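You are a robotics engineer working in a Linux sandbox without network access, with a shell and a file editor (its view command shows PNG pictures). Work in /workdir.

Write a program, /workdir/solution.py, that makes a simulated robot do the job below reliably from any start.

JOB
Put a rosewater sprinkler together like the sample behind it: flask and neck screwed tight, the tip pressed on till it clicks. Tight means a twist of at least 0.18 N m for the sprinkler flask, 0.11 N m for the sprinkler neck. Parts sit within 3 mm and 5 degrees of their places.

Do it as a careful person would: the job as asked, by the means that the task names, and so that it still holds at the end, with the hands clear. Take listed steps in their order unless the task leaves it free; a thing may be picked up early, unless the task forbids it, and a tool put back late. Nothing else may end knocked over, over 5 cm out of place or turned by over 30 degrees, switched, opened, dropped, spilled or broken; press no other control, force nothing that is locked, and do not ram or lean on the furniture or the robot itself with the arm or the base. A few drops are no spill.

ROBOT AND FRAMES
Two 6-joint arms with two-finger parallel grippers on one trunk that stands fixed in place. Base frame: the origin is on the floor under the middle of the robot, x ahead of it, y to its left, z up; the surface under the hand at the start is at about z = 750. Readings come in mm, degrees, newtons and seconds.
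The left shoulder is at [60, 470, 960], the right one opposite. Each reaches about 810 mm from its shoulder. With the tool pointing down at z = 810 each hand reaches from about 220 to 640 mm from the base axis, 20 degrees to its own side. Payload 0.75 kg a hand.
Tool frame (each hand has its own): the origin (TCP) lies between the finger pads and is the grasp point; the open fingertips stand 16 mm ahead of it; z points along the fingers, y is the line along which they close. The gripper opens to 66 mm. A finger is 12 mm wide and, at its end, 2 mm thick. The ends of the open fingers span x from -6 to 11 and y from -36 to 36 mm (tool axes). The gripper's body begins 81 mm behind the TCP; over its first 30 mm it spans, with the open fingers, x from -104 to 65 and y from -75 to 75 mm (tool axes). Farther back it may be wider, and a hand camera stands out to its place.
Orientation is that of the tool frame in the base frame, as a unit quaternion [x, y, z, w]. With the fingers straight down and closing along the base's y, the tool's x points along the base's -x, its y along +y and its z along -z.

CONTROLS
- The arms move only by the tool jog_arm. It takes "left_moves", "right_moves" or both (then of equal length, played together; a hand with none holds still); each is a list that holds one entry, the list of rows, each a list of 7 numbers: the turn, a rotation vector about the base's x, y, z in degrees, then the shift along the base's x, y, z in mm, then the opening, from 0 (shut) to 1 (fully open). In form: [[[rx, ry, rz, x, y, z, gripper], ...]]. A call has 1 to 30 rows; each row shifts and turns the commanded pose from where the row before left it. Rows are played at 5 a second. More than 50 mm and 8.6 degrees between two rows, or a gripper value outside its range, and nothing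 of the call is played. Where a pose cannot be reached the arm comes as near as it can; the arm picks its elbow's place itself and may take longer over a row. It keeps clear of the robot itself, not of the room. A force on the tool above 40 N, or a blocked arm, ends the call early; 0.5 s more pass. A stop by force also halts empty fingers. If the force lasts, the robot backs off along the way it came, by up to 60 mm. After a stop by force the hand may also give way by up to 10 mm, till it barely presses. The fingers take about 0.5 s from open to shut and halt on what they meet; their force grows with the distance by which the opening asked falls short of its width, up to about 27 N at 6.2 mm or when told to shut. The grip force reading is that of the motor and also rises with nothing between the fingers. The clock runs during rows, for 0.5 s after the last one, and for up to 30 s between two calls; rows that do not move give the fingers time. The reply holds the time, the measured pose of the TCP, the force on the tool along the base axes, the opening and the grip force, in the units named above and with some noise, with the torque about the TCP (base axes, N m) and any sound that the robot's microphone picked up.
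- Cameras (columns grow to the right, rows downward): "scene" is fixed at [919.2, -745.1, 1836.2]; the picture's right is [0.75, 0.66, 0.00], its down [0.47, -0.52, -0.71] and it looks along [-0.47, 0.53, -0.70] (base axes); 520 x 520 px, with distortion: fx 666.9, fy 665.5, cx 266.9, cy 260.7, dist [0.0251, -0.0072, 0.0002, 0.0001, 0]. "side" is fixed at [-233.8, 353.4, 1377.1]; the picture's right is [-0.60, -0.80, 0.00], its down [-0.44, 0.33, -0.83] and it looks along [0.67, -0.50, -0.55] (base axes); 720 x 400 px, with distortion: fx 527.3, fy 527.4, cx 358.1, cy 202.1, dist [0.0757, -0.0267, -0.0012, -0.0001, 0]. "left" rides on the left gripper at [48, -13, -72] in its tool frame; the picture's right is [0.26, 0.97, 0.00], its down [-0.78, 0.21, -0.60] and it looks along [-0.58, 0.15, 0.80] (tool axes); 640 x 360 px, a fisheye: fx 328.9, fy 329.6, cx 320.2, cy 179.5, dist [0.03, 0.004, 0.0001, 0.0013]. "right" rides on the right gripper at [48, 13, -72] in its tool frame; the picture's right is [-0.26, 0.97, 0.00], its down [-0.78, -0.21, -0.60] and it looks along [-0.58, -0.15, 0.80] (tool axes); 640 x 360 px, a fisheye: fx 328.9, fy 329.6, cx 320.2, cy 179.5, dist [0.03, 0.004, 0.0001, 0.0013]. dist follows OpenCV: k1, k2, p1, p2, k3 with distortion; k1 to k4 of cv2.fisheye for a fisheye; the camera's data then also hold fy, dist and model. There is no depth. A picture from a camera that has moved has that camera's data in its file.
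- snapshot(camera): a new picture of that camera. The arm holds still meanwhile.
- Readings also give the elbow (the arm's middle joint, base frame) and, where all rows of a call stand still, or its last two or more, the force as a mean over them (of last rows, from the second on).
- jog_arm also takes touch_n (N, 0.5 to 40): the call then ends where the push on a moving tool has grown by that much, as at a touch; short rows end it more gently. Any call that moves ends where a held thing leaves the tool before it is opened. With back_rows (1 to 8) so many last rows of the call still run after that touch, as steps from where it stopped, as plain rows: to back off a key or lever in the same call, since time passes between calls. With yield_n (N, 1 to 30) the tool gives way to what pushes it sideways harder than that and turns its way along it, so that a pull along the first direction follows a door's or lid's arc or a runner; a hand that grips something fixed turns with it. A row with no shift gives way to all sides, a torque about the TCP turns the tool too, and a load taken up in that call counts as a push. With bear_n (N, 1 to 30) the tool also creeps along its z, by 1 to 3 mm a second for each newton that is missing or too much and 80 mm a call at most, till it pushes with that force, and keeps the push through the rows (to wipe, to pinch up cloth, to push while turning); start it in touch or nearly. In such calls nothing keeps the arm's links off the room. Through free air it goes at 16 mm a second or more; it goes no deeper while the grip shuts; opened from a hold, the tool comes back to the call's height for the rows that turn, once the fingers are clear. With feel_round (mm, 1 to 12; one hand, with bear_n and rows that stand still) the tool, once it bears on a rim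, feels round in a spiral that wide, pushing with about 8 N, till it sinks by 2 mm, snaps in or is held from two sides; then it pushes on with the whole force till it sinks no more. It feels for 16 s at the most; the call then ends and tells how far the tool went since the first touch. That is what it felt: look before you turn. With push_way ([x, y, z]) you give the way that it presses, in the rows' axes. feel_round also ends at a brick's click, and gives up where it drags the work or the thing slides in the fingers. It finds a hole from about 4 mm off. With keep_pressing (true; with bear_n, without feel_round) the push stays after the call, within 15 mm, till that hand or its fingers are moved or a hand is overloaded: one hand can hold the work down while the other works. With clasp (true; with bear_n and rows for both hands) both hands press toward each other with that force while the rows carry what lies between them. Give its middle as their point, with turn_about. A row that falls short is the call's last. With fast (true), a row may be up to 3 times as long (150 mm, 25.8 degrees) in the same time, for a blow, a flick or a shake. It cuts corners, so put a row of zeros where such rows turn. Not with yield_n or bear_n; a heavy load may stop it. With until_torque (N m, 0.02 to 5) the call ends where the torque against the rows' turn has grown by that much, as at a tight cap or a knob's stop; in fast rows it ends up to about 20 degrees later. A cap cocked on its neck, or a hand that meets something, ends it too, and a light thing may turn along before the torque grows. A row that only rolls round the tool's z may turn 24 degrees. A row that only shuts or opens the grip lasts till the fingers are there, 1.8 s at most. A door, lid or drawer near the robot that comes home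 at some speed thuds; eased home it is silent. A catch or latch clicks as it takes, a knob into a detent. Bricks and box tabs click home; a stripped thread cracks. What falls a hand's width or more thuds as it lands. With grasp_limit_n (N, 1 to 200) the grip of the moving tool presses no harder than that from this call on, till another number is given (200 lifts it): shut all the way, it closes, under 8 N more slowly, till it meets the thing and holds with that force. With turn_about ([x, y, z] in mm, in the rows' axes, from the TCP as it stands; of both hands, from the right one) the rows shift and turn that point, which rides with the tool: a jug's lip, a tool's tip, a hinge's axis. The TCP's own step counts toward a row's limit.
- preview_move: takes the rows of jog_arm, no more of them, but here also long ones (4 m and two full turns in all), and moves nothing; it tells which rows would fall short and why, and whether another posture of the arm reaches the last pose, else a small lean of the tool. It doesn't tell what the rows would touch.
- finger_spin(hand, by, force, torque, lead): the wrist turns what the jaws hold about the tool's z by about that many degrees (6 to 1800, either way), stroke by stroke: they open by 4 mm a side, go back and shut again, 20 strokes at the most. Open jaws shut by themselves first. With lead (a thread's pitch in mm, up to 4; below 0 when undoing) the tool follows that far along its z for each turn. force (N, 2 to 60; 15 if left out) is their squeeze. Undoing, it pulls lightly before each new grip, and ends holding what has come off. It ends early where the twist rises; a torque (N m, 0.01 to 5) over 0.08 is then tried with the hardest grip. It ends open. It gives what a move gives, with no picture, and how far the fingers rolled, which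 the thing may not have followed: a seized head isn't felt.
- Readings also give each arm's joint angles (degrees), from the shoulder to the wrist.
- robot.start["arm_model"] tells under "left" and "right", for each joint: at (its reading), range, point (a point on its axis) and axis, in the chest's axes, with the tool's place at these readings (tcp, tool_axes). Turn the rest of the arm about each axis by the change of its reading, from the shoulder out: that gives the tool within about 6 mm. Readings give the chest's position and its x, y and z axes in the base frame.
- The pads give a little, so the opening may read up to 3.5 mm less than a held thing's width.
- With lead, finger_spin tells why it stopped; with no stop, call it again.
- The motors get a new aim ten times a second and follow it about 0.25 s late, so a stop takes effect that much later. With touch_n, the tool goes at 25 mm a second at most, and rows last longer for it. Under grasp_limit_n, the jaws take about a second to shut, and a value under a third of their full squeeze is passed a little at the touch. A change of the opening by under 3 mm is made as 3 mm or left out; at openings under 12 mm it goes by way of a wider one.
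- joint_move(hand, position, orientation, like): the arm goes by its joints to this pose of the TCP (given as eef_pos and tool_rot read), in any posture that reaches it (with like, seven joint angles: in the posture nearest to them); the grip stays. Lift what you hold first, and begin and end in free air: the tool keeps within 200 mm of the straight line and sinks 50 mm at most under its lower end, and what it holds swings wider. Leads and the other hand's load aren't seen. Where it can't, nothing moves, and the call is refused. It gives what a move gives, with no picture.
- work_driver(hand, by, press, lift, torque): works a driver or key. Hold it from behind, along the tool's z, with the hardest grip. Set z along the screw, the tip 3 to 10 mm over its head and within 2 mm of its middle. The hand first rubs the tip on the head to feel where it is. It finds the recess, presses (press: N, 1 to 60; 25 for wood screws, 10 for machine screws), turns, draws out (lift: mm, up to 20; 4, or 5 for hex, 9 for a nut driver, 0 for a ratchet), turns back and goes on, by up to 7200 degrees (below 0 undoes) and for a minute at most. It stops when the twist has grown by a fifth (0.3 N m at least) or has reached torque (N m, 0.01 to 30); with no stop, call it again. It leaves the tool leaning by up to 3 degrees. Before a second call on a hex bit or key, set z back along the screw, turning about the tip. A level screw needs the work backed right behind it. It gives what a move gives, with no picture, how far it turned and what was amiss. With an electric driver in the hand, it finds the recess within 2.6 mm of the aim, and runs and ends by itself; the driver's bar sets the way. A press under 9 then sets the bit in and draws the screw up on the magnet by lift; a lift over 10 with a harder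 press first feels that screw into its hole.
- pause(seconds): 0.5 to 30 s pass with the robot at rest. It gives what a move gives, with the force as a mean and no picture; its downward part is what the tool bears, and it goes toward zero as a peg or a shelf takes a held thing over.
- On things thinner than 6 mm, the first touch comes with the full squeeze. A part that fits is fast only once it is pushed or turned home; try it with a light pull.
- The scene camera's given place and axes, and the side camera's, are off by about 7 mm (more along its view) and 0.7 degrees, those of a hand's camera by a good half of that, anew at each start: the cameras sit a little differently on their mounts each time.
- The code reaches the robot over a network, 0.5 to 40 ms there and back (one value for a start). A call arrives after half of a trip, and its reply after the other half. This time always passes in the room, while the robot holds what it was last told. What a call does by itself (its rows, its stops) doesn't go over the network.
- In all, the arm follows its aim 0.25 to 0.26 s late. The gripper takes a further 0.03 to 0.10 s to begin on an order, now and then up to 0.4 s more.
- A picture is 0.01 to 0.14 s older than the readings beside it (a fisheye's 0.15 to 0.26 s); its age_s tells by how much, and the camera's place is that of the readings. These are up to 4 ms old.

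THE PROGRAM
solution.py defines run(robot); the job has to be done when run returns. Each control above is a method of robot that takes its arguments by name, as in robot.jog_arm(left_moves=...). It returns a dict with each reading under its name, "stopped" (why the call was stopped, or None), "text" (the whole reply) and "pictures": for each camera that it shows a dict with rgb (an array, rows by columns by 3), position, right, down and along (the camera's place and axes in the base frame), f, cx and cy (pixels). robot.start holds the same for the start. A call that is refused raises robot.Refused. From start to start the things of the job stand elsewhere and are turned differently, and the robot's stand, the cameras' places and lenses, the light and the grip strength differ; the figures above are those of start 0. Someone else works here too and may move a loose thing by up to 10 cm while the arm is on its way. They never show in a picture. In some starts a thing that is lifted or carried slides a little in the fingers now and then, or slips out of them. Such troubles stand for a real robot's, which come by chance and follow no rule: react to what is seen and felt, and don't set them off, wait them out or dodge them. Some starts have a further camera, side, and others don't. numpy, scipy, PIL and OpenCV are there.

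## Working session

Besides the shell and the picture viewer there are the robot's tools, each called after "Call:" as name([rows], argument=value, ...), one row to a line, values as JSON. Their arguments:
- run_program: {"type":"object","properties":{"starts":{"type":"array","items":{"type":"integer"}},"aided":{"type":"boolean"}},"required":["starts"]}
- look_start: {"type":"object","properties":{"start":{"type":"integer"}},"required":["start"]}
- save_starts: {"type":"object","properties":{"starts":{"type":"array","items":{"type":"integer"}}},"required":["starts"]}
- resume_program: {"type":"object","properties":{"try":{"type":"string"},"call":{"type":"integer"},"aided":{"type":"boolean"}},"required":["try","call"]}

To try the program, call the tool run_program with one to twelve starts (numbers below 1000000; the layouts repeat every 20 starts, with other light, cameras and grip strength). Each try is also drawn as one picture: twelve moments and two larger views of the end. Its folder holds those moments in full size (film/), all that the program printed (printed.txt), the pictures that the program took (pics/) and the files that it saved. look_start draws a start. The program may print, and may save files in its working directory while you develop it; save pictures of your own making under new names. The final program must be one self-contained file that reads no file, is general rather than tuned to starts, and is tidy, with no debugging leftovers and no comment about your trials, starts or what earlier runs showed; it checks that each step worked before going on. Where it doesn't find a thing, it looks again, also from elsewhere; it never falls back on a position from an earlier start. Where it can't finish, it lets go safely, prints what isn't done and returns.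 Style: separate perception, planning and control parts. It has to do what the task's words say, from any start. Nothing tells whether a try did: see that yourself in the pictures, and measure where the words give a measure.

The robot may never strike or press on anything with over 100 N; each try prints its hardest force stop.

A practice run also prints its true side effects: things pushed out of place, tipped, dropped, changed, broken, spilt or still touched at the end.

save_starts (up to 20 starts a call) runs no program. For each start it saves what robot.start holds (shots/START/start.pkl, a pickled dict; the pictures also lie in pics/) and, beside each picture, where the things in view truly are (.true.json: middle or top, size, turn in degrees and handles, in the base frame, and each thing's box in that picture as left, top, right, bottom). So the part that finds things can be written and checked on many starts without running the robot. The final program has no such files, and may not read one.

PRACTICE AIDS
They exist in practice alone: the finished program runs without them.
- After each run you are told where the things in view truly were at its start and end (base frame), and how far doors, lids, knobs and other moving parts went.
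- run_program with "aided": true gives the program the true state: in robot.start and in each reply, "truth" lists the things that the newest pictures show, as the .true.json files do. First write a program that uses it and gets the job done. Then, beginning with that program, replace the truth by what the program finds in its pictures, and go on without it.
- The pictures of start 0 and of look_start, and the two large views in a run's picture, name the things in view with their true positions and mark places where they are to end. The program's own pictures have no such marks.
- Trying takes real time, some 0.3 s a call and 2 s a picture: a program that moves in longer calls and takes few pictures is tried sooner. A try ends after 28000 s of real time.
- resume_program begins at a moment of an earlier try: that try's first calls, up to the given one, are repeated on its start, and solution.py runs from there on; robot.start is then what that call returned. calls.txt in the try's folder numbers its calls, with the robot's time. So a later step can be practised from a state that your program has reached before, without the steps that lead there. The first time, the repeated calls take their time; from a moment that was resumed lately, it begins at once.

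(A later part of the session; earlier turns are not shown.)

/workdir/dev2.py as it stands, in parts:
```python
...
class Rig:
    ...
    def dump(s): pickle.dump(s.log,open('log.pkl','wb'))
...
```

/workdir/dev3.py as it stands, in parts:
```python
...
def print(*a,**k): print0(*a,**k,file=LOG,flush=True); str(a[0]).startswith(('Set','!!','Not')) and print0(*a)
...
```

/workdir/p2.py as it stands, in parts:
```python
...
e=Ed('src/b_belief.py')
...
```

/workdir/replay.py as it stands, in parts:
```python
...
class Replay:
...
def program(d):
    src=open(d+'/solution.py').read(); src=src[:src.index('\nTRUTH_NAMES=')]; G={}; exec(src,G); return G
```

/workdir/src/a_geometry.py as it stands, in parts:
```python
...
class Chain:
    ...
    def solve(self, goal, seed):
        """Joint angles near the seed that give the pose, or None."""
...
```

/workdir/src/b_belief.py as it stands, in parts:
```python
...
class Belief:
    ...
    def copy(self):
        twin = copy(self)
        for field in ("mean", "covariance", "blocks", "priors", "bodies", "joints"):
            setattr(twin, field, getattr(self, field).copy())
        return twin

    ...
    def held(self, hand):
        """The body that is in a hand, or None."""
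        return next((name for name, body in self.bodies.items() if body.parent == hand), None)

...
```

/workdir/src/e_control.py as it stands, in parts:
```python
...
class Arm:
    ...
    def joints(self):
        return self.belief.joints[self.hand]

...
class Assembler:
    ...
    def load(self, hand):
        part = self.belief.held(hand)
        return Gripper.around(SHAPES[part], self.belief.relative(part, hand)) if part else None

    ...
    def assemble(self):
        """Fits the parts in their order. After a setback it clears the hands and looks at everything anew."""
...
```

```bash
cd /workdir && sed -n 1,270p src/e_control.py
```

```text
# ======================================================================== control: one arm

class Arm:
    """Drives one arm to true poses, making up for the sag and the dead bands of its soft joints."""
    DEAD_BAND = np.array([0.14, 0.85, 0.2, 0.08, 0.15, 0.1])
    FINEST = np.array([0.04, 0.06, 0.06, 0.08, 0.08, 0.1])
    STIFFNESS = np.array([1.5, 3.5, 3.5, 0.5, 1.2, 0.3])
    WRIST_FRICTION = 0.04

    def __init__(self, hand, robot, eyes, planner):
        self.hand, self.robot, self.eyes, self.planner = hand, robot, eyes, planner
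        self.belief, self.chain = eyes.belief, eyes.belief.chains[hand]
        side = 1 if hand == "left" else -1
        self.home = pose([250, 300 * side, 1080], tool_axes(-40 * side))
        self.command, self.command_known = read_pose(eyes.reading, hand), False
        self.sag = np.array([0.0, -1.0, -0.3, 0.0, 0.0, 0.0])
        self.opening, self.grip = min(1.0, self.read("finger_gap") / OPENING), None

    def read(self, name):
        return self.eyes.reading[self.hand + "_" + name]

    @property
    def joints(self):
        return self.belief.joints[self.hand]

    @property
    def tool(self):
        return self.belief.pose(self.hand)

    def jump(self, command):
        """Goes to a pose by the joints, after which the commanded pose is known exactly."""
        like = self.chain.to_reading(self.joints)
        try:
            reply = self.robot.joint_move(hand=self.hand, position=command[:3, 3].tolist(), like=like,
                                          orientation=Rotation.from_matrix(command[:3, :3]).as_quat().tolist())
        except self.robot.Refused:
            return
        self.eyes.note(reply)
        self.command, self.command_known = command, not reply["stopped"]

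    def recover_command(self):
        """A stop leaves the commanded pose unknown; this, in free air, makes it known again."""
        if not self.command_known:
            self.jump(self.command)

    def _play(self, commands, rest=0, **options):
        """Plays commanded poses as rows, then so many rows that stand still. Returns why it was stopped, if it was."""
        commands = [*commands, *[[self.command, *commands][-1]] * rest]
        for first in range(0, len(commands), 30):
            batch = [self.command, *commands[first:first + 30]]
            rows = [[*difference(b, a).tolist(), self.opening] for a, b in zip(batch, batch[1:])]
            reply = self.robot.jog_arm(**{self.hand + "_moves": [rows]}, **options)
            self.eyes.note(reply)
            self.command = batch[-1]
            if reply["stopped"]:
                self.command, self.command_known = self.chain.forward(self.joints + self.sag), False
                return reply["stopped"]
        return None

    def _follow(self, path, push=0.0, free=True, rest=0):
        if path is None:
            raise Setback(f"the {self.hand} hand finds no way")
        path = np.array(path)
        steps = np.diff([self.joints, *path], axis=0)
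        bend = self.chain.forward_rates(path[-1])[1][5] / DEG / 1000 * -push / self.STIFFNESS
        ways = np.where(np.abs(bend) > 0.05, np.sign(bend), np.clip(steps * len(path) / self.FINEST, -1, 1))
        aims = [self.command, *(self.chain.forward(aim) for aim in path + self.sag + bend + ways * self.DEAD_BAND)]
        commands = []
        for a, b in zip(aims, aims[1:]):
            change = difference(b, a)
            count = int(max(np.linalg.norm(change[3:]) / 45, np.linalg.norm(change[:3]) / 8)) + 1
            commands += [pose(a[:3, 3] + share * change[3:], turn(share * change[:3]) @ a[:3, :3])
                         for share in np.arange(1, count + 1) / count]
        stopped = self._play(commands, rest)
        if stopped:
            raise Setback(f"the {self.hand} arm was stopped: {stopped}")
        if free:
            gain = 0.8 if np.abs(steps[:, :5].sum(0)).max() > 4 else 0.35
            self.sag = np.clip(self.sag + gain * np.abs(ways[-1]) * (path[-1] - self.joints), -4, 4)

    def go(self, goal, step=12.0, **manner):
        """Goes straight to a pose; push (N) adds a downward force, and free tells that nothing is being touched."""
        self._follow(self.planner.line(self.hand, self.joints, goal, step), **manner)

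    def travel(self, goal, load=None):
        """Goes to a pose over whatever is in the way and comes to rest there."""
        self._follow(self.planner.route(self.hand, goal, self.read("finger_gap"), load), rest=2)
        self.recover_command()

    def settle(self, goal, leeway, tolerance=0.6, tries=4):
        """Corrects until the tool is at a pose, or up to so much above or below it."""
        for _ in range(tries):
            miss = difference(goal, self.tool)
            if np.linalg.norm(miss[3:5]) < tolerance and abs(miss[5]) < leeway and np.abs(miss[:2]).max() < tolerance:
                return
            self.go(shifted(goal, -miss[5] * UP) if 0 < miss[5] < leeway else goal, step=2.0)

    def press(self, force, goal=None):
        """Bears down with about this force where the tool stands; zero takes the force off."""
        self.go(self.tool if goal is None else goal, push=force, free=False, rest=1)

    def roll(self, angle, step=20.0, rest=0, **options):
        """Turns the tool about its own z. Returns why it was stopped, if it was."""
        count = int(abs(angle) / step) + 1
        return self._play([self.command @ pose(rotation=turn(UP * angle * k / count)) for k in range(1, count + 1)],
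                          rest, **options)

    def twist(self, readings):
        """The mean twist that the tool exerts about its z, less the wrist's own friction."""
        torques = [self.read("torque")]
        while len(torques) < readings:
            self._play([], rest=1)
            torques.append(self.read("torque"))
        return -np.mean(torques, axis=0) @ self.tool[:3, 2] - self.WRIST_FRICTION

    def set_gap(self, gap):
        self.opening = float(min(1.0, gap / OPENING))
        self._play([], rest=4)

    def shut(self, grip):
        self.grip = grip
        self.set_gap(0)

    def holds_something(self):
        return self.opening == 0 and self.read("finger_gap") > 5

    def holds_properly(self):
        return self.holds_something() and -4.5 < self.read("finger_gap") - self.grip.width < 1.5


# ======================================================================== control: the job

class Assembler:
    """Carries out the steps of the job and checks each of them."""
    ON_TABLE = (0.02, 0.02, 0.01, 2.0, 2.0, 0.1)
    ON_STUD = (0.7, 0.7, 0.01, 0.4, 0.4, 1.5)
    IN_HAND = (1.5, 1.5, 0.01, 0.8, 0.8, 0.7)
    NUDGED = (0, 0, 0, 1.5, 1.5, 0)
    FOOT_WEIGHT, TOUCH = 4.0, 1.5
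    STROKE_START, STROKE_END = 160.0, -150.0
    FREE_TURN = 1050.0
    MOST_SETBACKS, MOST_REPEATS = 16, 5

    def __init__(self, robot):
        self.eyes = Eyes(robot)
        self.belief = self.eyes.belief
        self.planner = Planner(self.belief)
        self.arms = {hand: Arm(hand, robot, self.eyes, self.planner) for hand in HANDS}
        self.to_do = list(PARTS)[1:]
        self.turned = dict.fromkeys(PARTS, 0.0)

    def load(self, hand):
        part = self.belief.held(hand)
        return Gripper.around(SHAPES[part], self.belief.relative(part, hand)) if part else None

    def park(self, hand):
        arm = self.arms[hand]
        if np.linalg.norm((arm.tool - arm.home)[:3, 3]) > 40:
            arm.travel(arm.home, self.load(hand))

    def use(self, hand):
        """The arm of a hand, with the other one out of its way."""
        self.park(OTHER[hand])
        return self.arms[hand]

    def height(self, part):
        return self.belief.relative(part, PARTS[part].base)[2, 3]

    def top(self, point, radius):
        """The height of the highest thing that stands so near to a point."""
        points = np.vstack([[*point[:2], TABLE_Z], *self.planner.room().points.values()])
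        return points[np.linalg.norm((points - point)[:, :2], axis=1) < radius, 2].max()

    # ---------------------------------------------------------------- looking

    def see(self, cameras, *needed):
        """Looks through these cameras and makes sure that the needed things are still where they were."""
        eyes = self.eyes
        eyes.moved.clear()
        pictures = [eyes.look(camera) for camera in cameras]
        for name in needed:
            if any(name in self.belief.stack(mover) for mover in eyes.moved):
                raise Setback(f"the {name} has been moved")
            if eyes.gone(name, pictures) and not self.belief.carrier(name):
                raise Setback(f"the {name} is not where it was")

    def survey(self):
        """Finds the things from above, then learns the errors of both arms and cameras from nearer views."""
        eyes, belief, pictures = self.eyes, self.belief, []
        for views in (slice(2), slice(2, None)):
            for hand in HANDS:
                arm = self.use(hand)
                for view in self.planner.overviews(hand)[views]:
                    if views.stop or eyes.missing - {"sample"}:
                        arm.travel(view, self.load(hand))
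                        pictures.append(eyes.look(hand))
        if eyes.missing - {"sample"}:
            raise Setback("not found: " + ", ".join(eyes.missing))
        self.planner.mark_area()
        for hand, board in zip(HANDS[::-1], BOARDS[::-1]):
            pictures += self.look_closer(hand, (2 * belief.position(board) + belief.position("foot")) / 3)
        for part in self.to_do:
            if not belief.carrier(part) and eyes.unconfirmed(part, pictures):
                belief.bodies.pop(part, None)
        if not eyes.moved:
            eyes.refit(pictures)
        if self.planner.table_edge == np.inf:
            self.planner.table_edge = eyes.table_edge(self.planner.area[:, 0].min())
        for part in self.to_do:
            if part not in belief.bodies:
                self.find(part, pictures)
        eyes.first_survey = eyes.first_survey or (belief.copy(), pictures)

    def look_closer(self, hand, point, nearer=0):
        arm, pictures = self.use(hand), []
        for view in self.planner.close_views(hand, point, nearer):
            arm.travel(view, self.load(hand))
            pictures.append(self.eyes.look(hand))
        return pictures

    def find(self, part, pictures):
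        """Looks for a lost part in the pictures of a survey, then from near by at the places where it seems to be."""
        belief = self.belief
        for rough in self.eyes.glimpse(part, pictures):
            belief.put(part, None, rough, self.eyes.ASTRAY)
            middle = outward(rough, SHAPES[part].height / 2 * UP)
            near = self.look_closer(min(HANDS, key=lambda hand: self.planner.reach(hand, middle)), middle, nearer=75)
            belief.bodies.pop(part)
            if near and self.eyes.pin_down(part, rough, near):
                self.trace(self.arms["left"], part, "FOUND", belief.bodies[part].parent, belief.pose(part)[:3, 2:].T)
                return
        raise Setback(f"the {part} is not found")

    # ---------------------------------------------------------------- taking

    def check_hold(self, arm, part):
        if not arm.holds_properly():
            raise Setback(f"the {arm.hand} hand has no proper grip on the {part}")

    def hover(self, arm, part, grip, axes):
        """Goes with open fingers to just over a part, stopping to look before it sinks among its neighbours."""
        def over(height):
            return self.planner.above(arm.hand, backed_off(self.planner.grasp(grip, part, axes), 30), height)
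        arm.set_gap(approach_gap(grip))
        grasp = self.planner.grasp(grip, part, axes)[:3, 3]
        lowest = max(self.top(grasp, 35) + 35, grasp[2] + 45)
        highest = max(lowest, self.top(grasp, 130) + 35)
        arm.travel(over(highest))
        self.see([arm.hand], part)
        for height in np.linspace(highest, lowest, round((highest - lowest) / 30) + 1)[1:]:
            arm.go(over(height), rest=2)
            self.see([arm.hand], part)

    def close_in(self, arm, part, grip, axes):
        """Comes down around a part, looking on the way, and shuts the fingers on it."""
        for rise in (22, 7):
            arm.go(backed_off(self.planner.grasp(grip, part, axes), rise), rest=2)
            self.see([arm.hand], part)
        arm.settle(self.planner.grasp(grip, part, axes), 1.2)
        arm.shut(grip)
        self.check_hold(arm, part)

    def grasp(self, part, bottom):
        """Shuts a free hand on a part in a way that lets it bring the part to a point. Returns the arm."""
        choice = self.planner.grip(part, bottom, [hand for hand in HANDS if not self.belief.held(hand)])
        if choice is None:
            if part in self.to_do and self.belief.bodies[part].parent is None:
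                del self.belief.bodies[part]
```

```bash
cd /workdir && sed -n 271,551p src/e_control.py; cat e11.py; cat dev3.py; cat sm.py
```

```text
            raise Setback(f"no grip for the {part} is in reach")
        _, hand, axes = choice
        arm = self.use(hand)
        self.hover(arm, part, PARTS[part].carry, axes)
        self.close_in(arm, part, PARTS[part].carry, axes)
        return arm

    def take(self, part):
        belief = self.belief
        arm = self.grasp(part, outward(belief.pose(PARTS[part].base), PARTS[part].loose * UP))
        sigma = self.IN_HAND if belief.bodies[part].parent else np.multiply(self.IN_HAND, 2.5)
        belief.hand_over(part, arm.hand, sigma)
        self.turned[part] = 0.0
        self.see([arm.hand])
        start = arm.tool
        arm.go(shifted(start, 20 * UP), step=3, free=False)
        arm.go(shifted(start, 34 * UP), step=5, rest=2)
        self.check_hold(arm, part)
        belief.loosen(part, sigma)
        self.see([arm.hand], part)

    # ---------------------------------------------------------------- putting

    def putting_axes(self, arm, part, hold, bottom):
        putting = self.planner.putting(arm.hand, part, hold, bottom, self.planner.room())
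        if putting is None:
            raise Setback(f"the {part} cannot be put down as it is held")
        return putting[1]

    def rise(self, arm):
        """Goes straight up until the fingers and their load are over what stands beneath them."""
        start, load = arm.tool, self.load(arm.hand)
        boxes = Gripper.fingers(arm.read("finger_gap")) if load is None else np.concatenate([Gripper.fingers(0), load])
        climb = self.top(start[:3, 3], 45) + 10 - Gripper.lowest(boxes, start)
        if climb > 0:
            arm.go(shifted(start, min(climb, 12 if load is None else 30) * UP), step=6, free=False)
            arm.go(self.planner.above(arm.hand, arm.tool, start[2, 3] + max(climb, 15)), rest=2)

    def let_go(self, arm):
        arm.press(0)
        arm.set_gap(arm.read("finger_gap") + 26)
        self.rise(arm)

    def set_down(self, arm, part):
        """Stands a held part on a free spot of the table; where there is none in reach, it stays in the hand."""
        belief, goal = self.belief, self.planner.spare_place(arm.hand, part)
        if goal is None:
            return
        spot = outward(goal, belief.relative(part, arm.hand)[:3, 3])
        arm.travel(self.planner.above(arm.hand, goal, goal[2, 3] + 45), self.load(arm.hand))
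        belief.loosen(part, self.IN_HAND)
        self.see([arm.hand])
        goal = holding_pose(belief.relative(part, arm.hand), spot, goal[:3, :3])
        arm.go(shifted(goal, 10 * UP), step=6)
        arm.go(goal, step=2, push=self.TOUCH, free=False, rest=1)
        self.trace(arm, part, "SET DOWN")
        belief.put(part, None, pose([*belief.position(part)[:2], TABLE_Z]), self.eyes.ON_GROUND)
        self.let_go(arm)

    def move_foot(self, way):
        """Slides the foot, by the top part that holds it, over the table: it is too heavy to be lifted at arm's length."""
        belief = self.belief
        handle = [name for name in belief.stack("foot") if name not in ("collar", "tip")][-1]
        bend, bottom = np.array(way) + belief.position(handle) - belief.position("foot")
        arm = self.grasp(handle, bottom)
        hold = belief.relative(handle, arm.hand)
        goal = holding_pose(hold, bottom, self.putting_axes(arm, handle, hold, bottom))
        belief.hand_over("foot", arm.hand, self.IN_HAND)
        try:
            for stage in (holding_pose(hold, bend, arm.tool[:3, :3]), goal):
                arm.go(stage, step=5, push=-self.FOOT_WEIGHT, free=False, rest=1)
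                self.trace(arm, "foot")
                self.check_hold(arm, handle)
            arm.go(shifted(goal, -UP), step=2, free=False, rest=1)
        finally:
            belief.put("foot", None, pose([*belief.position("foot")[:2], TABLE_Z]), self.ON_TABLE)
        self.let_go(arm)
        self.see([arm.hand], "foot")

    def site_foot(self):
        """Brings the foot to where the hands can work on it. Once it bears parts, it is moved only if it has to be."""
        place, way = self.belief.position("foot"), self.planner.slide()
        if self.planner.driver(place) and (len(self.belief.stack("foot")) > 1 or way is None):
            return
        if way is None:
            raise Setback("there is no room in reach for the foot")
        if np.linalg.norm(way[-1] - place) > 10:
            self.move_foot(way)

    def watch(self, arm, point):
        """Brings the other hand to where it sees a point from the side. Returns the cameras that see the point."""
        other = self.arms[OTHER[arm.hand]]
        lookout = self.planner.lookout(other.hand, point)
        if lookout is None:
            return [arm.hand]
        other.travel(lookout)
        return [arm.hand, other.hand]

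    def put_on(self, arm, part):
        """Lowers a held part over the stud of its base until it rests. Returns the cameras that see it there."""
        belief, base, rest = self.belief, PARTS[part].base, PARTS[part].loose
        entry = SHAPES[base].height
        axes = self.putting_axes(arm, part, belief.relative(part, arm.hand), belief.position(base) + rest * UP)

        def over(height):
            return holding_pose(belief.relative(part, arm.hand), outward(belief.pose(base), height * UP), axes)

        def look(loosen=True):
            self.check_hold(arm, part)
            if loosen:
                belief.loosen(part, self.IN_HAND)
                belief.loosen("foot", self.NUDGED)
            self.see(cameras, part, "foot")
            self.trace(arm, part)

        self.park(OTHER[arm.hand])
        arm.travel(self.planner.above(arm.hand, over(entry), over(entry + 30)[2, 3]), self.load(arm.hand))
        cameras = self.watch(arm, outward(belief.pose(base), entry * UP))
        look()
        for _ in range(6):
            arm.go(over(entry + 14), step=5, rest=2)
            look(loosen=False)
            arm.go(over(entry + 7), step=2, rest=2)
            look(loosen=False)
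            arm.settle(over(entry + 3.5), 2.2)
            arm.go(over(entry - 4), step=1.5, free=False, rest=1)
            self.trace(arm, part)
            for push in (0, 1.5, 3):
                if self.height(part) > rest + 0.5 and (push < 2 or self.height(part) < entry - 3):
                    deepest = rest - 1 if self.height(part) < entry - 3 else self.height(part) - 3
                    arm.go(over(deepest), step=2, push=push, free=False, rest=1)
                    self.trace(arm, part)
            look()
            if self.height(part) < rest + 1.5:
                self.seat(part, rest)
                return cameras
            arm.go(shifted(arm.tool, (entry + 16 - self.height(part)) * UP), step=3, free=False, rest=2)
            look()
        raise Setback(f"the {part} does not go onto the {base}")

    def seat(self, part, height):
        self.belief.put(part, PARTS[part].base, pose(height * UP), self.ON_STUD)
        self.belief.loosen("foot", self.NUDGED)

    # ---------------------------------------------------------------- screwing

    def screw(self, part, holder):
        """Turns a part that rests on its thread until it is tight, taking hold anew for each stroke of the wrist."""
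        belief, grip = self.belief, PARTS[part].thread.grip
        in_place = holder and holder.hand == self.planner.driver(belief.position("foot")) and angle_between(holder.tool[:3, 2], -UP) < 2.5
        if in_place:
            self.spin(holder, part)
        if holder:
            self.let_go(holder)
            self.see([holder.hand], part)
        self.site_foot()
        arm = self.use(self.planner.driver(belief.position("foot")))
        heading = self.planner.heading(arm.hand, belief.position("foot"))
        if not in_place:
            self.hover(arm, part, grip, tool_axes(heading))
        arm.set_gap(approach_gap(grip))
        for _ in range(8):
            arm.go(shifted(grasp_pose(grip, belief.pose(part), tool_axes(heading + arm.joints[5])), 26 * UP))
            arm.recover_command()
            arm.roll(arm.joints[5] - self.STROKE_START)
            self.close_in(arm, part, grip, tool_axes(heading + self.STROKE_START))
            if self.spin(arm, part) and self.tighten(arm, part):
                self.let_go(arm)
                self.seat(part, PARTS[part].home)
                return arm
            arm.press(0)
            arm.set_gap(approach_gap(grip))
            arm.go(shifted(arm.tool, 10 * UP), step=6, free=False)
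        raise Setback(f"the {part} does not get tight")

    def spin(self, arm, part):
        """Turns a gripped part quickly along the free length of its thread. Returns whether the wrist can go on to tighten."""
        start, loose, home = arm.joints[5], PARTS[part].loose, PARTS[part].home
        angle, stopped = min(start - self.STROKE_END, self.FREE_TURN - self.turned[part]), None
        if angle > 10:
            arm.press(4)
            stopped = arm.roll(angle, until_torque=0.1)
            self.turned[part] = self.FREE_TURN if stopped else self.turned[part] + angle
            self.trace(arm, part, self.turned[part])
        self.seat(part, loose + (home - loose) * self.turned[part] / self.FREE_TURN)
        return not stopped and arm.joints[5] > self.STROKE_END + 80

    def tighten(self, arm, part):
        """Turns a gripped part in small steps until the twist is well over what is needed or grows no more."""
        _, needed, push = PARTS[part].thread
        twist, strains = 0.0, []
        arm.press(push)
        while arm.joints[5] > self.STROKE_END and len(strains) < 14:
            if arm.roll(8.0 if twist < 0.4 * needed else 3.0, rest=2):
                return False
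            self.check_hold(arm, part)
            twist = arm.twist(1)
            if twist > 0.5 * needed or len(strains) > 1:
                twist = arm.twist(5)
                strains += [twist] * bool(twist > 0.5 * needed)
            self.trace(arm, part, 'twist %.3f' % twist)
            if twist > 1.3 * needed + 0.03:
                return True
        return len(strains) > 2 and np.mean(sorted(strains)[-3:]) > needed + 0.03

    # ---------------------------------------------------------------- pressing

    def press_home(self, part, holder):
        """Pushes a part down, harder and harder, until it clicks."""
        arm = holder or self.grasp(part, self.belief.position(part))
        start, clicked = arm.tool, False
        for force in (6, 9, 11, 13, 15, 17):
            arm.press(force, pose([*start[:2, 3], arm.tool[2, 3]], start[:3, :3]))
            self.trace(arm, part, force)
            clicked = any(sound in self.eyes.reading["text"] for sound in ("snap", "click"))
            if clicked:
                self.seat(part, PARTS[part].home)
            if clicked or not arm.holds_properly():
                break
        self.let_go(arm)
        if not clicked:
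            raise Setback(f"the {part} does not click")

    # ---------------------------------------------------------------- the whole

    def fit(self, part):
        """Brings a part from wherever it is to its place and fastens it."""
        belief, holder, cameras = self.belief, None, []
        if part not in belief.stack("foot"):
            self.site_foot()
            if not belief.carrier(part):
                self.take(part)
            holder = self.arms[belief.carrier(part)]
            cameras = self.put_on(holder, part)
        if PARTS[part].thread:
            arm = self.screw(part, holder)
            cameras = self.watch(arm, belief.position(part))
        elif PARTS[part].home < PARTS[part].loose:
            self.press_home(part, holder)
        elif holder:
            self.let_go(holder)
        self.see(cameras, part)
        self.trace(self.arms["left"], part, "FITTED")
        if abs(self.height(part) - PARTS[part].home) > 2.5:
            raise Setback(f"the {part} does not sit in its place")

    def withdraw(self):
        """Gets both hands empty and clear of the work."""
        belief = self.belief
        for arm in self.arms.values():
            if not arm.holds_something():
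                belief.bodies.pop(belief.held(arm.hand), None)
            if belief.held(arm.hand):
                self.rise(arm)
            else:
                self.let_go(arm)
        for hand in sorted(HANDS, key=lambda hand: (bool(belief.held(hand)), -self.arms[hand].tool[2, 3])):
            if belief.held(hand):
                self.set_down(self.arms[hand], belief.held(hand))
            self.park(hand)

    def assemble(self):
        """Fits the parts in their order. After a setback it clears the hands and looks at everything anew."""
        setbacks = Counter()
        for arm in self.arms.values():
            arm.jump(arm.home)
        while self.to_do and sum(setbacks.values()) < self.MOST_SETBACKS and self.MOST_REPEATS not in setbacks.values():
            try:
                if setbacks:
                    self.withdraw()
                self.survey()
                while self.to_do:
                    self.fit(self.to_do[0])
                    self.to_do.pop(0)
            except Setback as setback:
                print(f"Setback: {setback}.")
                setbacks[str(setback)] += 1
        self.withdraw()

    def trace(self, *args):
        pass
def run(robot):
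    R=spy_on(robot); A=R.A=Assembler(R); t=time.time()
    try: A.assemble(); print('!! left:',A.to_do,'%.0fs'%(time.time()-t))
    except Exception: print('!!',traceback.format_exc())
    finally: pickle.dump(R.log,open('log.pkl','wb'))

import pickle,time,traceback,sys
LOG=open('dev.txt','w'); print0=print
def print(*a,**k): print0(*a,**k,file=LOG,flush=True); str(a[0]).startswith(('Set','!!','Not')) and print0(*a)
class Spy:
    """robot proxy that logs calls"""
    def __init__(s,robot): s.r=robot; s.start=robot.start; s.Refused=robot.Refused; s.log=[('start',{},robot.start)]; s.T=tdict(robot.start.get('truth',[])); s.rgb=None; s.A=None
    def __getattr__(s,name):
        def f(**k):
            r=getattr(s.r,name)(**k); s.log.append((name,k,{a:b for a,b in r.items() if a!='pictures'})); N=tdict(r.get('truth',[]))
            E=s.A.eyes.reading if name=='snapshot' else r
            for n,t in N.items():
                if n in s.T and np.linalg.norm(np.subtract(t['centre'],s.T[n]['centre']))>4 and not s.A.belief.carrier(n):
                    d=[np.subtract(E[h+'_eef_pos'],s.T[n]['centre']).round() for h in HANDS]
                    print('   MOVED #%d'%(len(s.log)-1),n,s.T[n]['centre'],t['centre'],t['yaw']-s.T[n]['yaw'],t['tilt'],'hand',min(d,key=np.linalg.norm))
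            s.T.update(N)
            if name=='snapshot': s.rgb=r['pictures'][k['camera']]['rgb']
            else:
                x=' | '.join(l for l in r['text'].split('\n') if not l.startswith(('left_','right_','clock','chest','left joints','right joints','stops so','head pan')))
                if x: print('   !#%d'%(len(s.log)-1),x[:260])
            return r
        return f
NPIC=[0]
def spy_on(robot):
    R=Spy(robot); look0=Eyes.look; seek0=Eyes.seek
    def seek(s,p,n):
        r=seek0(s,p,n); s.txt+=' [%s%s]'%(n[:4],'+' if r else '-'); return r
    def look(s,c):
        s.txt=''; pic=look0(s,c); NPIC[0]+=1; B=s.belief; held=[n for n,b in B.bodies.items() if b.parent==c]
        print('  look',NPIC[0],'#%d'%(len(R.log)-1),c[0],' '.join('%s:%.2f'%(k[:4],v[0]) for k,v in pic.fits.items() if v[1]>20),s.txt,*['hold %s %s'%(B.relative(n,c)[:3,3],B.relative(n,c)[:2,2]*57.3) for n in held])
        cv2.imwrite('o%02d.jpg'%NPIC[0],overlay(B,pic,R.rgb)[...,::-1]); return pic
    fh0=Eyes.follow_hold
    def fh(s,p,n):
        a=s.belief.relative(n,p.camera); t=time.time(); fh0(s,p,n); b=s.belief.relative(n,p.camera); piv=PARTS[n].carry.height*UP
        if np.abs(a-b).max()>1e-6: print('!! slid',n,(outward(b,piv)-outward(a,piv)).round(1),'%.0fdeg'%angle_between(a[:3,2],b[:3,2]),'#%d'%(len(R.log)-1))
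    Eyes.follow_hold=fh
    Eyes.look=look; Eyes.seek=seek
    def trace(s,arm,part,*x):
        B=s.belief; rel=B.relative(part,PARTS[part].base) if part!='foot' else B.pose(part); t=R.T.get(part); f=R.T.get('foot')
        print('    ',part,'#%d'%(len(R.log)-1),'rel',rel[:3,3],'tilt %.1f'%angle_between(rel[:3,2],UP),'z %.1f roll %.1f lag %.1f'%(arm.tool[2,3],arm.joints[5],arm.chain.solve(arm.command,arm.joints)[5]-arm.joints[5]),'F',arm.read('force'),'Tz',arm.read('torque')[2],'gap',arm.read('finger_gap'),*x,'' if t is None else 'T y%d t%d z%d fy%d'%(t['yaw'],t['tilt'],t['foot_top_z'][0],f['yaw']))
    Assembler.trace=trace
    for nm in('survey','take','move_foot','put_on','screw','press_home','withdraw','set_down'):
        def wrap(nm,f):
            def g(s,*a): print('==',nm,*[getattr(x,'hand',x) for x in a],'#%d'%(len(R.log)-1)); return f(s,*a)
            return g
        setattr(Assembler,nm,wrap(nm,getattr(Assembler,nm)))
    return R
import sys,re,glob
# compact summary of dev logs
for d in sorted(glob.glob(f'runs/{sys.argv[1]}_start*'),key=lambda x:int(x.split('start')[1])):
    L=[l.replace('head pan, tilt: ','H') for l in open(d+'/dev.txt').read().split('\n') if not re.search(r'head pan[^|]*$',l)]; out=[]; first={}; tw={}; tries={}; sec=None
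    for l in L:
        if l.startswith('=='): sec=l.split()[1]
        m=re.match(r'     (\w+) #.*T y(-?\d+) t(\d+) z(\d+) fy(-?\d+)',l)
        if m:
            p=m[1]; y,t,z,fy=map(int,m.groups()[1:])
            if sec=='put_on': first[p]=y-fy; tries[p]=tries.get(p,0)+1
            x=re.search(r'twist (-?[\d.]+)',l)
            if x: tw.setdefault(p,[]).append(float(x[1]))
            if 'FITTED' in l:
                s='%s n%d t%d z%d'%(p[:4],tries.get(p,0),t,z)
                if p in tw:
                    a=(first[p]-(y-fy)+180)%360-180
                    if p=='flask': fl=y-fy
                    s+=' %ddeg %.2f/%d'%(a,max(tw[p]),len(tw[p]))
                out.append(s)
        if 'MOVED' in l or l.startswith(('Set','!!')) or (l.startswith('   !') and 'snap' not in l): out.append('\n      '+l.strip()[:170]+'\n   ')
    print(d.split('start')[1],' | '.join(out).rstrip())
```

```bash
cd /workdir && cat t29.py; cat replay.py; cat mk.sh; cat e15.py; cat ed.py
```

```text
import sys,pickle,time
from replay import *
np.set_printoptions(precision=2,suppress=True,linewidth=200)
d='runs/'+sys.argv[1]; G=program(d); R=Replay(d); A=G['Assembler'](R); lo,hi=map(int,sys.argv[2:4]); g0=G['Arm'].go
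def go(s,goal,**k):
    j0=s.joints.copy(); m0=G['difference'](goal,s.tool)[3:]; want=s.planner.posture(s.hand,goal,j0,0.0); sag=s.sag.copy(); g0(s,goal,**k)
    if R.i>=lo: print(R.i,s.hand[0],'miss',m0,'->',G['difference'](goal,s.tool)[3:],'want',(want-j0)[:5],'err',(want-s.joints)[:5],'sag',sag[:3],k.get('push',''))
    if R.i>hi: raise End
G['Arm'].go=go
try: A.assemble()
except End: pass
import pickle,glob,json,re,cv2,numpy as np,os
class End(BaseException): pass
class Replay:
    class Refused(Exception): pass
    def __init__(s,d):
        s.L=pickle.load(open(d+'/log.pkl','rb')); s.start=s.L[0][2]; s.i=0
        s.pics=sorted((f for f in glob.glob(d+'/pics/*.png') if not os.path.basename(f).startswith('000')),key=lambda f:int(os.path.basename(f).split('_')[0])); s.T={}
    def __getattr__(s,name):
        def f(**k):
            s.i+=1
            if s.i>=len(s.L) or s.L[s.i][0]!=name: raise End
            r=dict(s.L[s.i][2]); s.T.update({t['name']:t for t in r.get('truth',[])})
            if name=='snapshot':
                p=s.pics.pop(0); data=json.load(open(p[:-3]+'json')); data['rgb']=cv2.imread(p)[...,::-1].copy(); r['pictures']={k['camera']:data}; s.data=data; s.file=p
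            return r
        return f
def program(d):
    src=open(d+'/solution.py').read(); src=src[:src.index('\nTRUTH_NAMES=')]; G={}; exec(src,G); return G
#!/bin/bash
cat "$@" > /workdir/solution.py
import random
def run(robot):
    """drop test: drops parts on purpose to practise the recovery"""
    R=spy_on(robot); A=R.A=Assembler(R); t=time.time(); rng=np.random.default_rng(int(abs(robot.start['left_eef_pos'][0])*10)); B=A.belief
    rec=[]; look1=Eyes.look
    def look(s,c):
        p=look1(s,c); p.rgb=R.rgb; return p
    Eyes.look=look
    def slim(p): q=copy(p); q.colour=q.materials=q.masked=None; return vars(q)
    g0=Eyes.glimpse; p0=Eyes.pin_down
    def state(s): return {k:v for k,v in vars(s.belief.copy()).items() if k not in('chains','bodies')},{n:(b.parent,b.place) for n,b in s.belief.bodies.items()}
    def keep(pics): return [dict(camera=p.camera,joints=p.joints,gaps=p.gaps,rgb=p.rgb) for p in pics]
    def glimpse(s,part,pics):
        t=time.time(); st=state(s); r=g0(s,part,pics); rec.append(('glimpse',part,st,keep(pics),R.T[part])); print('  glimpse',part,[(f[:3,3].round(),f[:3,2].round(1)) for f in r],'T',R.T[part]['centre'],R.T[part]['tilt'],'%.0fs'%(time.time()-t)); return r
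    def pin(s,part,rough,pics):
        t=time.time(); st=state(s); r=p0(s,part,rough,pics); rec.append(('pin',part,st,keep(pics),R.T[part],rough)); print('  pin',part,r,r and (outward(B.pose(part),SHAPES[part].height/2*UP),angle_between(B.pose(part)[:3,2],UP)),'T',R.T[part]['centre'],R.T[part]['tilt'],'%.0fs'%(time.time()-t)); return r
    Eyes.glimpse=glimpse; Eyes.pin_down=pin
    dropped=set(); take0=Assembler.take
    def take(s,part):
        take0(s,part)
        if part not in dropped and part in DROP:
            dropped.add(part); arm=s.arms[B.carrier(part)]; d=(B.position('foot')-B.position(part))*[1,1,0]
            arm.go(shifted(arm.tool,rng.uniform(5,25)*UP)); arm.go(shifted(arm.tool,unit(d)*rng.uniform(0,25)+[*rng.normal(0,4,2),0]),rest=1)
            arm.set_gap(66); arm.set_gap(66); print('!! dropped',part); raise Setback('dropped')
    Assembler.take=take
    try: A.MOST_SETBACKS=9; A.assemble(); print('!! left:',A.to_do,'%.0fs'%(time.time()-t))
    except Exception: print('!!',traceback.format_exc())
    finally: pickle.dump(R.log,open('log.pkl','wb')); pickle.dump(rec,open('rec.pkl','wb'))
DROP=list(PARTS)
class Ed:
    def __init__(s,p): s.p='/workdir/'+p; s.s=open(s.p).read()
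    def rep(s,a,b):
        assert s.s.count(a)>=1,a
        s.s=s.s.replace(a,b); s.save(); return s
    def between(s,a,b,new):
        i=s.s.index(a); j=s.s.index(b,i) if b else len(s.s); s.s=s.s[:i]+new+s.s[j:]; s.save(); return s
    def save(s): open(s.p,'w').write(s.s)
```

```bash
cd /workdir && export OMP_NUM_THREADS=1 && cat > t30.py <<'EOF'
import sys,pickle,time
from replay import *
np.set_printoptions(precision=2,suppress=True,linewidth=200)
rows=[]
for name in sys.argv[1:]:
    d='runs/'+name; G=program(d); R=Replay(d); A=G['Assembler'](R); f0=G['Arm']._follow
    def follow(s,path,push=0.0,free=True,rest=0):
        j0=s.joints.copy(); c0=s.chain.solve(s.command,j0); f0(s,path,push,free,rest)
        rows.append(dict(run=name,i=R.i,hand=s.hand,j0=j0,c0=c0,want=np.array(path[-1]),c1=s.chain.solve(s.command,s.joints),j1=s.joints.copy(),push=push,free=free,rest=rest,held=s.belief.held(s.hand),n=len(path),sag=s.sag.copy(),prev=np.array(path[-2]) if len(path)>1 else j0))
    G['Arm']._follow=follow
    try: A.assemble()
    except End: pass
pickle.dump(rows,open('moves.pkl','wb')); print(len(rows))
EOF
time python t30.py 039_start12 039_start5 039_start13 039_start10 039_start14 2>&1 | tail -5
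```

```text
Setback: the left arm was stopped: stopped in row 7 (left hand): the held thing left the tool; the commanded pose is now the measured one.
1159
real	8m11.663s
user	8m9.618s
sys	0m1.027s
```

```bash
cd /workdir && export OMP_NUM_THREADS=1 && cat > t31.py <<'EOF'
import pickle,numpy as np
np.set_printoptions(precision=2,suppress=True,linewidth=200)
rows=pickle.load(open('moves.pkl','rb'))
# pairs of consecutive free moves of the same hand: change of (command - joint) against change of direction
by={}
for r in rows: by.setdefault((r['run'],r['hand']),[]).append(r)
for j in range(5):
    out=[]
    for L in by.values():
        for a,b in zip(L,L[1:]):
            if a['free'] and b['free'] and a['held']==b['held'] and b['c1'] is not None and a['c1'] is not None and np.abs(b['want']-b['j0'])[:5].max()<4 and np.abs(a['j1']-b['j0']).max()<0.3:
                da,db=(a['j1']-a['j0'])[j],(b['j1']-b['j0'])[j]
                out.append((da,db,(a['c1']-a['j1'])[j],(b['c1']-b['j1'])[j],(b['want']-b['j0'])[j],(b['want']-b['j1'])[j],b['rest']))
    o=np.array(out)
    rev=(np.abs(o[:,0])>0.1)&(np.abs(o[:,1])>0.1)&(o[:,0]*o[:,1]<0); same=(np.abs(o[:,0])>0.1)&(np.abs(o[:,1])>0.1)&(o[:,0]*o[:,1]>0)
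    x=((o[:,3]-o[:,2])*np.sign(o[:,1]))
    print('joint',j,'n',len(o),'rev',rev.sum(),'half band %.2f +- %.2f'%(np.median(x[rev])/2,x[rev].std()/2),'same',same.sum(),'%.2f +- %.2f'%(np.median(x[same]),x[same].std()))
    for lo,hi in ((0,0.06),(0.06,0.15),(0.15,0.3),(0.3,0.6),(0.6,1.2),(1.2,4)):
        m=(np.abs(o[:,4])>lo)&(np.abs(o[:,4])<=hi)
        if m.sum(): e=o[m,5]*np.sign(o[m,4]); print('    want %.2f-%.2f n%d short by %.2f +- %.2f'%(lo,hi,m.sum(),e.mean(),e.std()), 'rev', '%.2f +- %.2f (%d)'%(lambda e:(e.mean(),e.std(),len(e)))(e[(o[m,0]*o[m,4]<0)]) if (o[m,0]*o[m,4]<0).any() else '')
EOF
python t31.py
```

```text
joint 0 n 373 rev 31 half band 0.08 +- 0.05 same 26 -0.04 +- 0.09
    want 0.00-0.06 n209 short by 0.00 +- 0.05 rev 0.01 +- 0.06 (110)
    want 0.06-0.15 n117 short by 0.02 +- 0.07 rev 0.03 +- 0.09 (54)
    want 0.15-0.30 n41 short by 0.07 +- 0.11 rev 0.08 +- 0.12 (26)
    want 0.30-0.60 n5 short by 0.02 +- 0.08 rev 0.03 +- 0.08 (2)
    want 0.60-1.20 n1 short by -0.01 +- 0.00 rev -0.01 +- 0.00 (1)
joint 1 n 373 rev 37 half band 0.79 +- 0.16 same 190 -0.04 +- 0.26
    want 0.00-0.06 n77 short by 0.01 +- 0.05 rev 0.02 +- 0.04 (34)
    want 0.06-0.15 n67 short by -0.02 +- 0.11 rev 0.01 +- 0.08 (34)
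    want 0.15-0.30 n56 short by 0.00 +- 0.17 rev -0.01 +- 0.21 (25)
    want 0.30-0.60 n46 short by -0.04 +- 0.14 rev 0.03 +- 0.16 (10)
    want 0.60-1.20 n76 short by 0.02 +- 0.16 rev -0.02 +- 0.13 (3)
    want 1.20-4.00 n51 short by 0.00 +- 0.16 rev 0.08 +- 0.04 (2)
joint 2 n 373 rev 29 half band 0.13 +- 0.24 same 199 -0.05 +- 0.29
    want 0.00-0.06 n32 short by -0.01 +- 0.17 rev -0.05 +- 0.26 (12)
    want 0.06-0.15 n59 short by 0.01 +- 0.12 rev 0.06 +- 0.10 (25)
    want 0.15-0.30 n72 short by 0.05 +- 0.23 rev 0.09 +- 0.20 (28)
    want 0.30-0.60 n69 short by 0.08 +- 0.24 rev 0.25 +- 0.18 (13)
    want 0.60-1.20 n74 short by 0.06 +- 0.31 rev 0.25 +- 0.28 (7)
    want 1.20-4.00 n67 short by 0.18 +- 0.36 rev 0.27 +- 0.45 (9)
joint 3 n 373 rev 51 half band -0.02 +- 0.10 same 55 -0.08 +- 0.26
    want 0.00-0.06 n141 short by 0.00 +- 0.09 rev 0.01 +- 0.07 (77)
    want 0.06-0.15 n101 short by 0.01 +- 0.17 rev 0.03 +- 0.13 (62)
    want 0.15-0.30 n71 short by 0.04 +- 0.20 rev 0.05 +- 0.19 (41)
    want 0.30-0.60 n45 short by 0.09 +- 0.25 rev 0.11 +- 0.29 (23)
    want 0.60-1.20 n14 short by 0.21 +- 0.23 rev 0.14 +- 0.20 (2)
    want 1.20-4.00 n1 short by -0.27 +- 0.00 rev 
joint 4 n 373 rev 58 half band 0.02 +- 0.15 same 250 -0.06 +- 0.29
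    want 0.00-0.06 n32 short by -0.03 +- 0.14 rev -0.04 +- 0.12 (17)
    want 0.06-0.15 n43 short by -0.02 +- 0.19 rev 0.04 +- 0.16 (21)
    want 0.15-0.30 n51 short by -0.07 +- 0.25 rev -0.08 +- 0.28 (24)
    want 0.30-0.60 n42 short by -0.05 +- 0.27 rev 0.05 +- 0.30 (16)
    want 0.60-1.20 n66 short by 0.03 +- 0.28 rev 0.19 +- 0.10 (6)
    want 1.20-4.00 n139 short by 0.03 +- 0.30 rev 0.00 +- 0.37 (12)
```

```bash
cd /workdir && export OMP_NUM_THREADS=1 && cat > t32.py <<'EOF'
import pickle,numpy as np
np.set_printoptions(precision=2,suppress=True,linewidth=220)
rows=pickle.load(open('moves.pkl','rb'))
for r in rows:
    if r['run']=='039_start12' and 60<r['i']<135 and r['c1'] is not None:
        print(r['i'],r['hand'][0],r['held'],'n',r['n'],'rest',r['rest'],'F' if r['free'] else '-','want',(r['want']-r['j0'])[:5],'err',(r['want']-r['j1'])[:5],'cmd-j',(r['c1']-r['j1'])[:5],'j',r['j1'][:5].round())
EOF
python t32.py
```

```text
61 l bead n 4 rest 2 F want [ 0.34  0.95 -0.48  0.18 -0.05] err [ 0.11 -0.1  -0.1   0.09 -0.12] cmd-j [ 0.25 -0.48 -0.46  0.5  -0.46] j [-44.  30.  96.  -3.  29.]
64 l bead n 2 rest 0 F want [ 0.19  0.37 -0.26  0.05 -0.07] err [ 0.09  0.04 -0.18  0.07  0.12] cmd-j [ 0.26 -0.37 -0.57  0.49 -0.3 ] j [-44.  30.  96.  -3.  29.]
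65 l bead n 1 rest 0 F want [ 0.09  0.09 -0.16  0.07  0.06] err [ 0.06 -0.15 -0.04  0.1  -0.14] cmd-j [ 0.27 -0.55 -0.49  0.55 -0.27] j [-44.  30.  96.  -3.  29.]
66 l bead n 1 rest 0 F want [ 0.06  0.05  0.02  0.08 -0.39] err [-0.08  0.07 -0.01 -0.35 -0.03] cmd-j [ 0.15 -0.56 -0.2   0.14 -0.46] j [-44.  30.  96.  -2.  29.]
67 l bead n 4 rest 1 - want [-0.08  0.66  0.16 -0.39 -0.79] err [-0.12  0.36  0.09 -0.28  0.55] cmd-j [-0.2  -0.07  0.02 -0.07  0.11] j [-44.  30.  96.  -3.  27.]
68 l bead n 3 rest 1 - want [-0.12  0.17  0.04 -0.26  0.79] err [-0.1   0.16  0.2  -0.25  0.16] cmd-j [-0.18 -0.27  0.06 -0.04  0.02] j [-44.  30.  96.  -3.  28.]
69 l bead n 2 rest 1 - want [-0.1   0.18  0.2  -0.25  0.13] err [-0.07  0.17  0.21 -0.07  0.13] cmd-j [-0.15 -0.04  0.28  0.15  0.09] j [-44.  30.  96.  -3.  28.]
72 l bead n 6 rest 2 - want [-0.   -1.65 -0.57  0.12  2.23] err [-0.06 -0.04 -0.35  0.35  0.24] cmd-j [-0.01 -2.17 -0.82  0.71  0.1 ] j [-44.  29.  96.  -3.  30.]
75 l bead n 1 rest 2 F want [ 0.12  0.58 -1.77  0.85  3.4 ] err [ 0.02 -0.03 -0.47 -0.01  0.41] cmd-j [ 0.22 -0.46 -0.94  0.35  0.27] j [-44.  29.  94.  -2.  33.]
78 l bead n 3 rest 2 F want [ 0.12  0.87 -0.63  0.02  0.27] err [ 0.04  0.06 -0.25  0.34  0.04] cmd-j [ 0.25 -0.38 -0.89  0.63  0.04] j [-44.  30.  94.  -2.  33.]
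81 l bead n 2 rest 0 F want [ 0.13  0.51 -0.29  0.33 -0.15] err [ 0.04 -0.07 -0.1   0.13  0.17] cmd-j [ 0.27 -0.49 -0.83  0.51 -0.11] j [-44.  31.  94.  -2.  33.]
82 l bead n 5 rest 1 - want [ 0.04  0.74  0.16  0.11 -0.91] err [-0.06 -0.03  0.21 -0.28 -0.21] cmd-j [ 0.18 -0.48 -0.15  0.15 -0.44] j [-44.  31.  94.  -2.  32.]
83 l bead n 12 rest 1 - want [-0.06  2.45  0.78 -0.34 -3.25] err [-0.11  0.07  0.55 -0.33 -0.44] cmd-j [-0.15 -0.38  0.19 -0.06 -0.66] j [-44.  34.  94.  -2.  29.]
84 l bead n 2 rest 1 - want [-0.11  0.07  0.55 -0.32 -0.44] err [-0.11 -0.02  0.52 -0.31 -0.38] cmd-j [-0.15 -0.24  0.29 -0.03 -0.2 ] j [-44.  34.  94.  -2.  29.]
85 l bead n 2 rest 1 - want [-0.11 -0.02  0.52 -0.31 -0.38] err [-0.09 -0.18  0.58 -0.23 -0.5 ] cmd-j [-0.13 -0.17  0.49  0.05 -0.24] j [-44.  34.  94.  -2.  30.]
88 l None n 1 rest 1 - want [-0.  0.  0.  0. -0.] err [-0.13 -0.1   0.07 -0.44 -0.02] cmd-j [-0.04 -1.39 -0.49 -0.09 -0.09] j [-44.  34.  94.  -1.  30.]
90 l None n 3 rest 0 - want [-0.   -1.35 -0.28  0.04  1.64] err [ 0.01 -0.07  0.12 -0.04 -0.07] cmd-j [ 0.1  -2.22 -0.64  0.36  0.  ] j [-44.  33.  94.  -2.  31.]
91 l None n 3 rest 2 F want [-0.01 -3.09 -1.06  0.09  4.16] err [ 0.03 -0.08  0.11  0.08  0.07] cmd-j [ 0.1  -2.22 -0.65  0.51  0.15] j [-44.  30.  92.  -2.  35.]
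95 r None n 31 rest 2 F want [-12.82 -44.6    5.4    2.86  72.  ] err [ 0.31  1.06  0.03 -0.16  0.21] cmd-j [ 0.13 -0.78  0.1  -0.02 -0.29] j [ 42. -20. 106.   1.  93.]
97 l None n 18 rest 2 F want [ -0.03 -19.99  20.33   0.37  22.18] err [ 0.14  0.62  0.42 -0.21  0.08] cmd-j [ 0.13 -1.58  0.14  0.28  0.21] j [-44.   9. 112.  -1.  58.]
99 l None n 7 rest 2 F want [  0.18   8.43   4.48  -0.25 -11.82] err [-0.25 -0.46  0.41 -0.18 -0.22] cmd-j [ 0.09 -0.47  0.47 -0.01 -0.33] j [-43.  18. 116.  -1.  46.]
101 l None n 2 rest 2 F want [-0.13  1.57  0.95 -0.21 -2.75] err [-0.21 -0.28  0.12 -0.18 -0.25] cmd-j [-0.35 -0.66  0.51 -0.16 -0.53] j [-43.  20. 117.  -1.  44.]
103 l None n 3 rest 0 F want [-0.13  0.73  0.34 -0.21 -1.43] err [-0.04 -0.17  0.33 -0.19 -0.55] cmd-j [-0.26 -0.65  0.76 -0.22 -0.91] j [-43.  21. 117.  -1.  43.]
106 l flask n 7 rest 0 - want [-0.01 -2.77 -0.64  0.04  3.43] err [ 0.03  0.1  -0.62  0.25  0.21] cmd-j [-0.11 -2.13 -0.48  0.26 -0.05] j [-44.  18. 117.  -2.  46.]
107 l flask n 4 rest 2 F want [ 0.02 -1.73 -1.22  0.27  2.66] err [ 0.07  0.12 -0.75  0.26  0.26] cmd-j [ 0.04 -2.12 -0.6   0.32  0.  ] j [-44.  16. 116.  -2.  48.]
110 l flask n 33 rest 2 F want [  0.18  25.1  -54.82   0.12  29.87] err [ 0.01 -0.46 -0.34 -0.07  0.08] cmd-j [ 0.07 -0.95 -0.45  0.08 -0.09] j [-44.  41.  62.  -1.  78.]
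112 r None n 56 rest 2 F want [ 35.31  62.7  -37.72  36.03 -33.65] err [-0.24 -1.14 -0.27  0.34  0.54] cmd-j [ 0.11 -0.43 -0.58  0.34 -0.09] j [78. 43. 69. 37. 59.]
115 l flask n 2 rest 2 F want [ 0.1   0.12  1.64 -0.03 -2.5 ] err [-0.04 -0.44  0.86  0.12 -0.27] cmd-j [ 0.03 -1.31  0.88  0.1  -0.67] j [-44.  42.  62.  -2.  76.]
118 l flask n 4 rest 2 F want [ 0.07  0.01  1.34  0.08 -1.26] err [-0.04 -0.03 -0.48 -0.03  0.68] cmd-j [ 0.02 -1.51 -0.16  0.08  0.18] j [-44.  42.  64.  -1.  74.]
121 l flask n 1 rest 0 F want [ 0.05  0.24 -0.29 -0.08  0.2 ] err [-0.06  0.15 -0.18  0.18 -0.02] cmd-j [-0.01 -0.88 -0.43  0.12  0.01] j [-44.  42.  64.  -2.  74.]
122 l flask n 1 rest 0 F want [-0.06  0.15 -0.18  0.18 -0.03] err [ 0.08 -0.01 -0.22  0.1  -0.05] cmd-j [-0.18 -0.98 -0.53  0.26 -0.22] j [-44.  42.  64.  -2.  74.]
123 l flask n 1 rest 0 F want [ 0.08  0.07 -0.13  0.1  -0.21] err [ 0.07  0.06 -0.11  0.    0.22] cmd-j [ 0.12 -0.91 -0.49  0.19 -0.06] j [-44.  42.  64.  -2.  74.]
124 l flask n 1 rest 0 F want [ 0.07  0.06 -0.11  0.    0.22] err [ 0.06 -0.07  0.19 -0.03 -0.3 ] cmd-j [ 0.14 -1.03 -0.24  0.08 -0.2 ] j [-44.  42.  64.  -1.  74.]
125 l flask n 5 rest 1 - want [ 0.07  0.37  0.66 -0.04 -1.22] err [ 0.06  0.19  0.45 -0.03 -0.24] cmd-j [ 0.16 -0.78  0.49  0.04 -0.55] j [-44.  43.  64.  -2.  73.]
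126 l flask n 2 rest 1 - want [ 0.06  0.12  0.38 -0.03 -0.1 ] err [ 0.06  0.12  0.38 -0.03 -0.1 ] cmd-j [ 0.16 -0.85  0.42  0.05 -0.4 ] j [-44.  43.  64.  -2.  73.]
127 l flask n 2 rest 1 - want [ 0.06  0.12  0.38 -0.03 -0.1 ] err [ 0.12  0.13  0.28 -0.13  0.31] cmd-j [ 0.21 -0.62  0.45 -0.03  0.  ] j [-44.  43.  64.  -1.  73.]
130 l flask n 6 rest 2 - want [ 0.01 -1.02 -1.3  -0.    2.31] err [-0.07 -0.29 -0.15  0.05  0.16] cmd-j [-0.09 -2.96 -0.51  0.16  0.15] j [-44.  42.  63.  -1.  75.]
133 l flask n 1 rest 2 F want [ 0.92 -1.99  3.42  1.63 -3.41] err [ 0.04 -0.18  0.35  0.16 -0.16] cmd-j [ 0.14 -2.85  0.39  0.35 -0.47] j [-43.  40.  66.   0.  72.]
```

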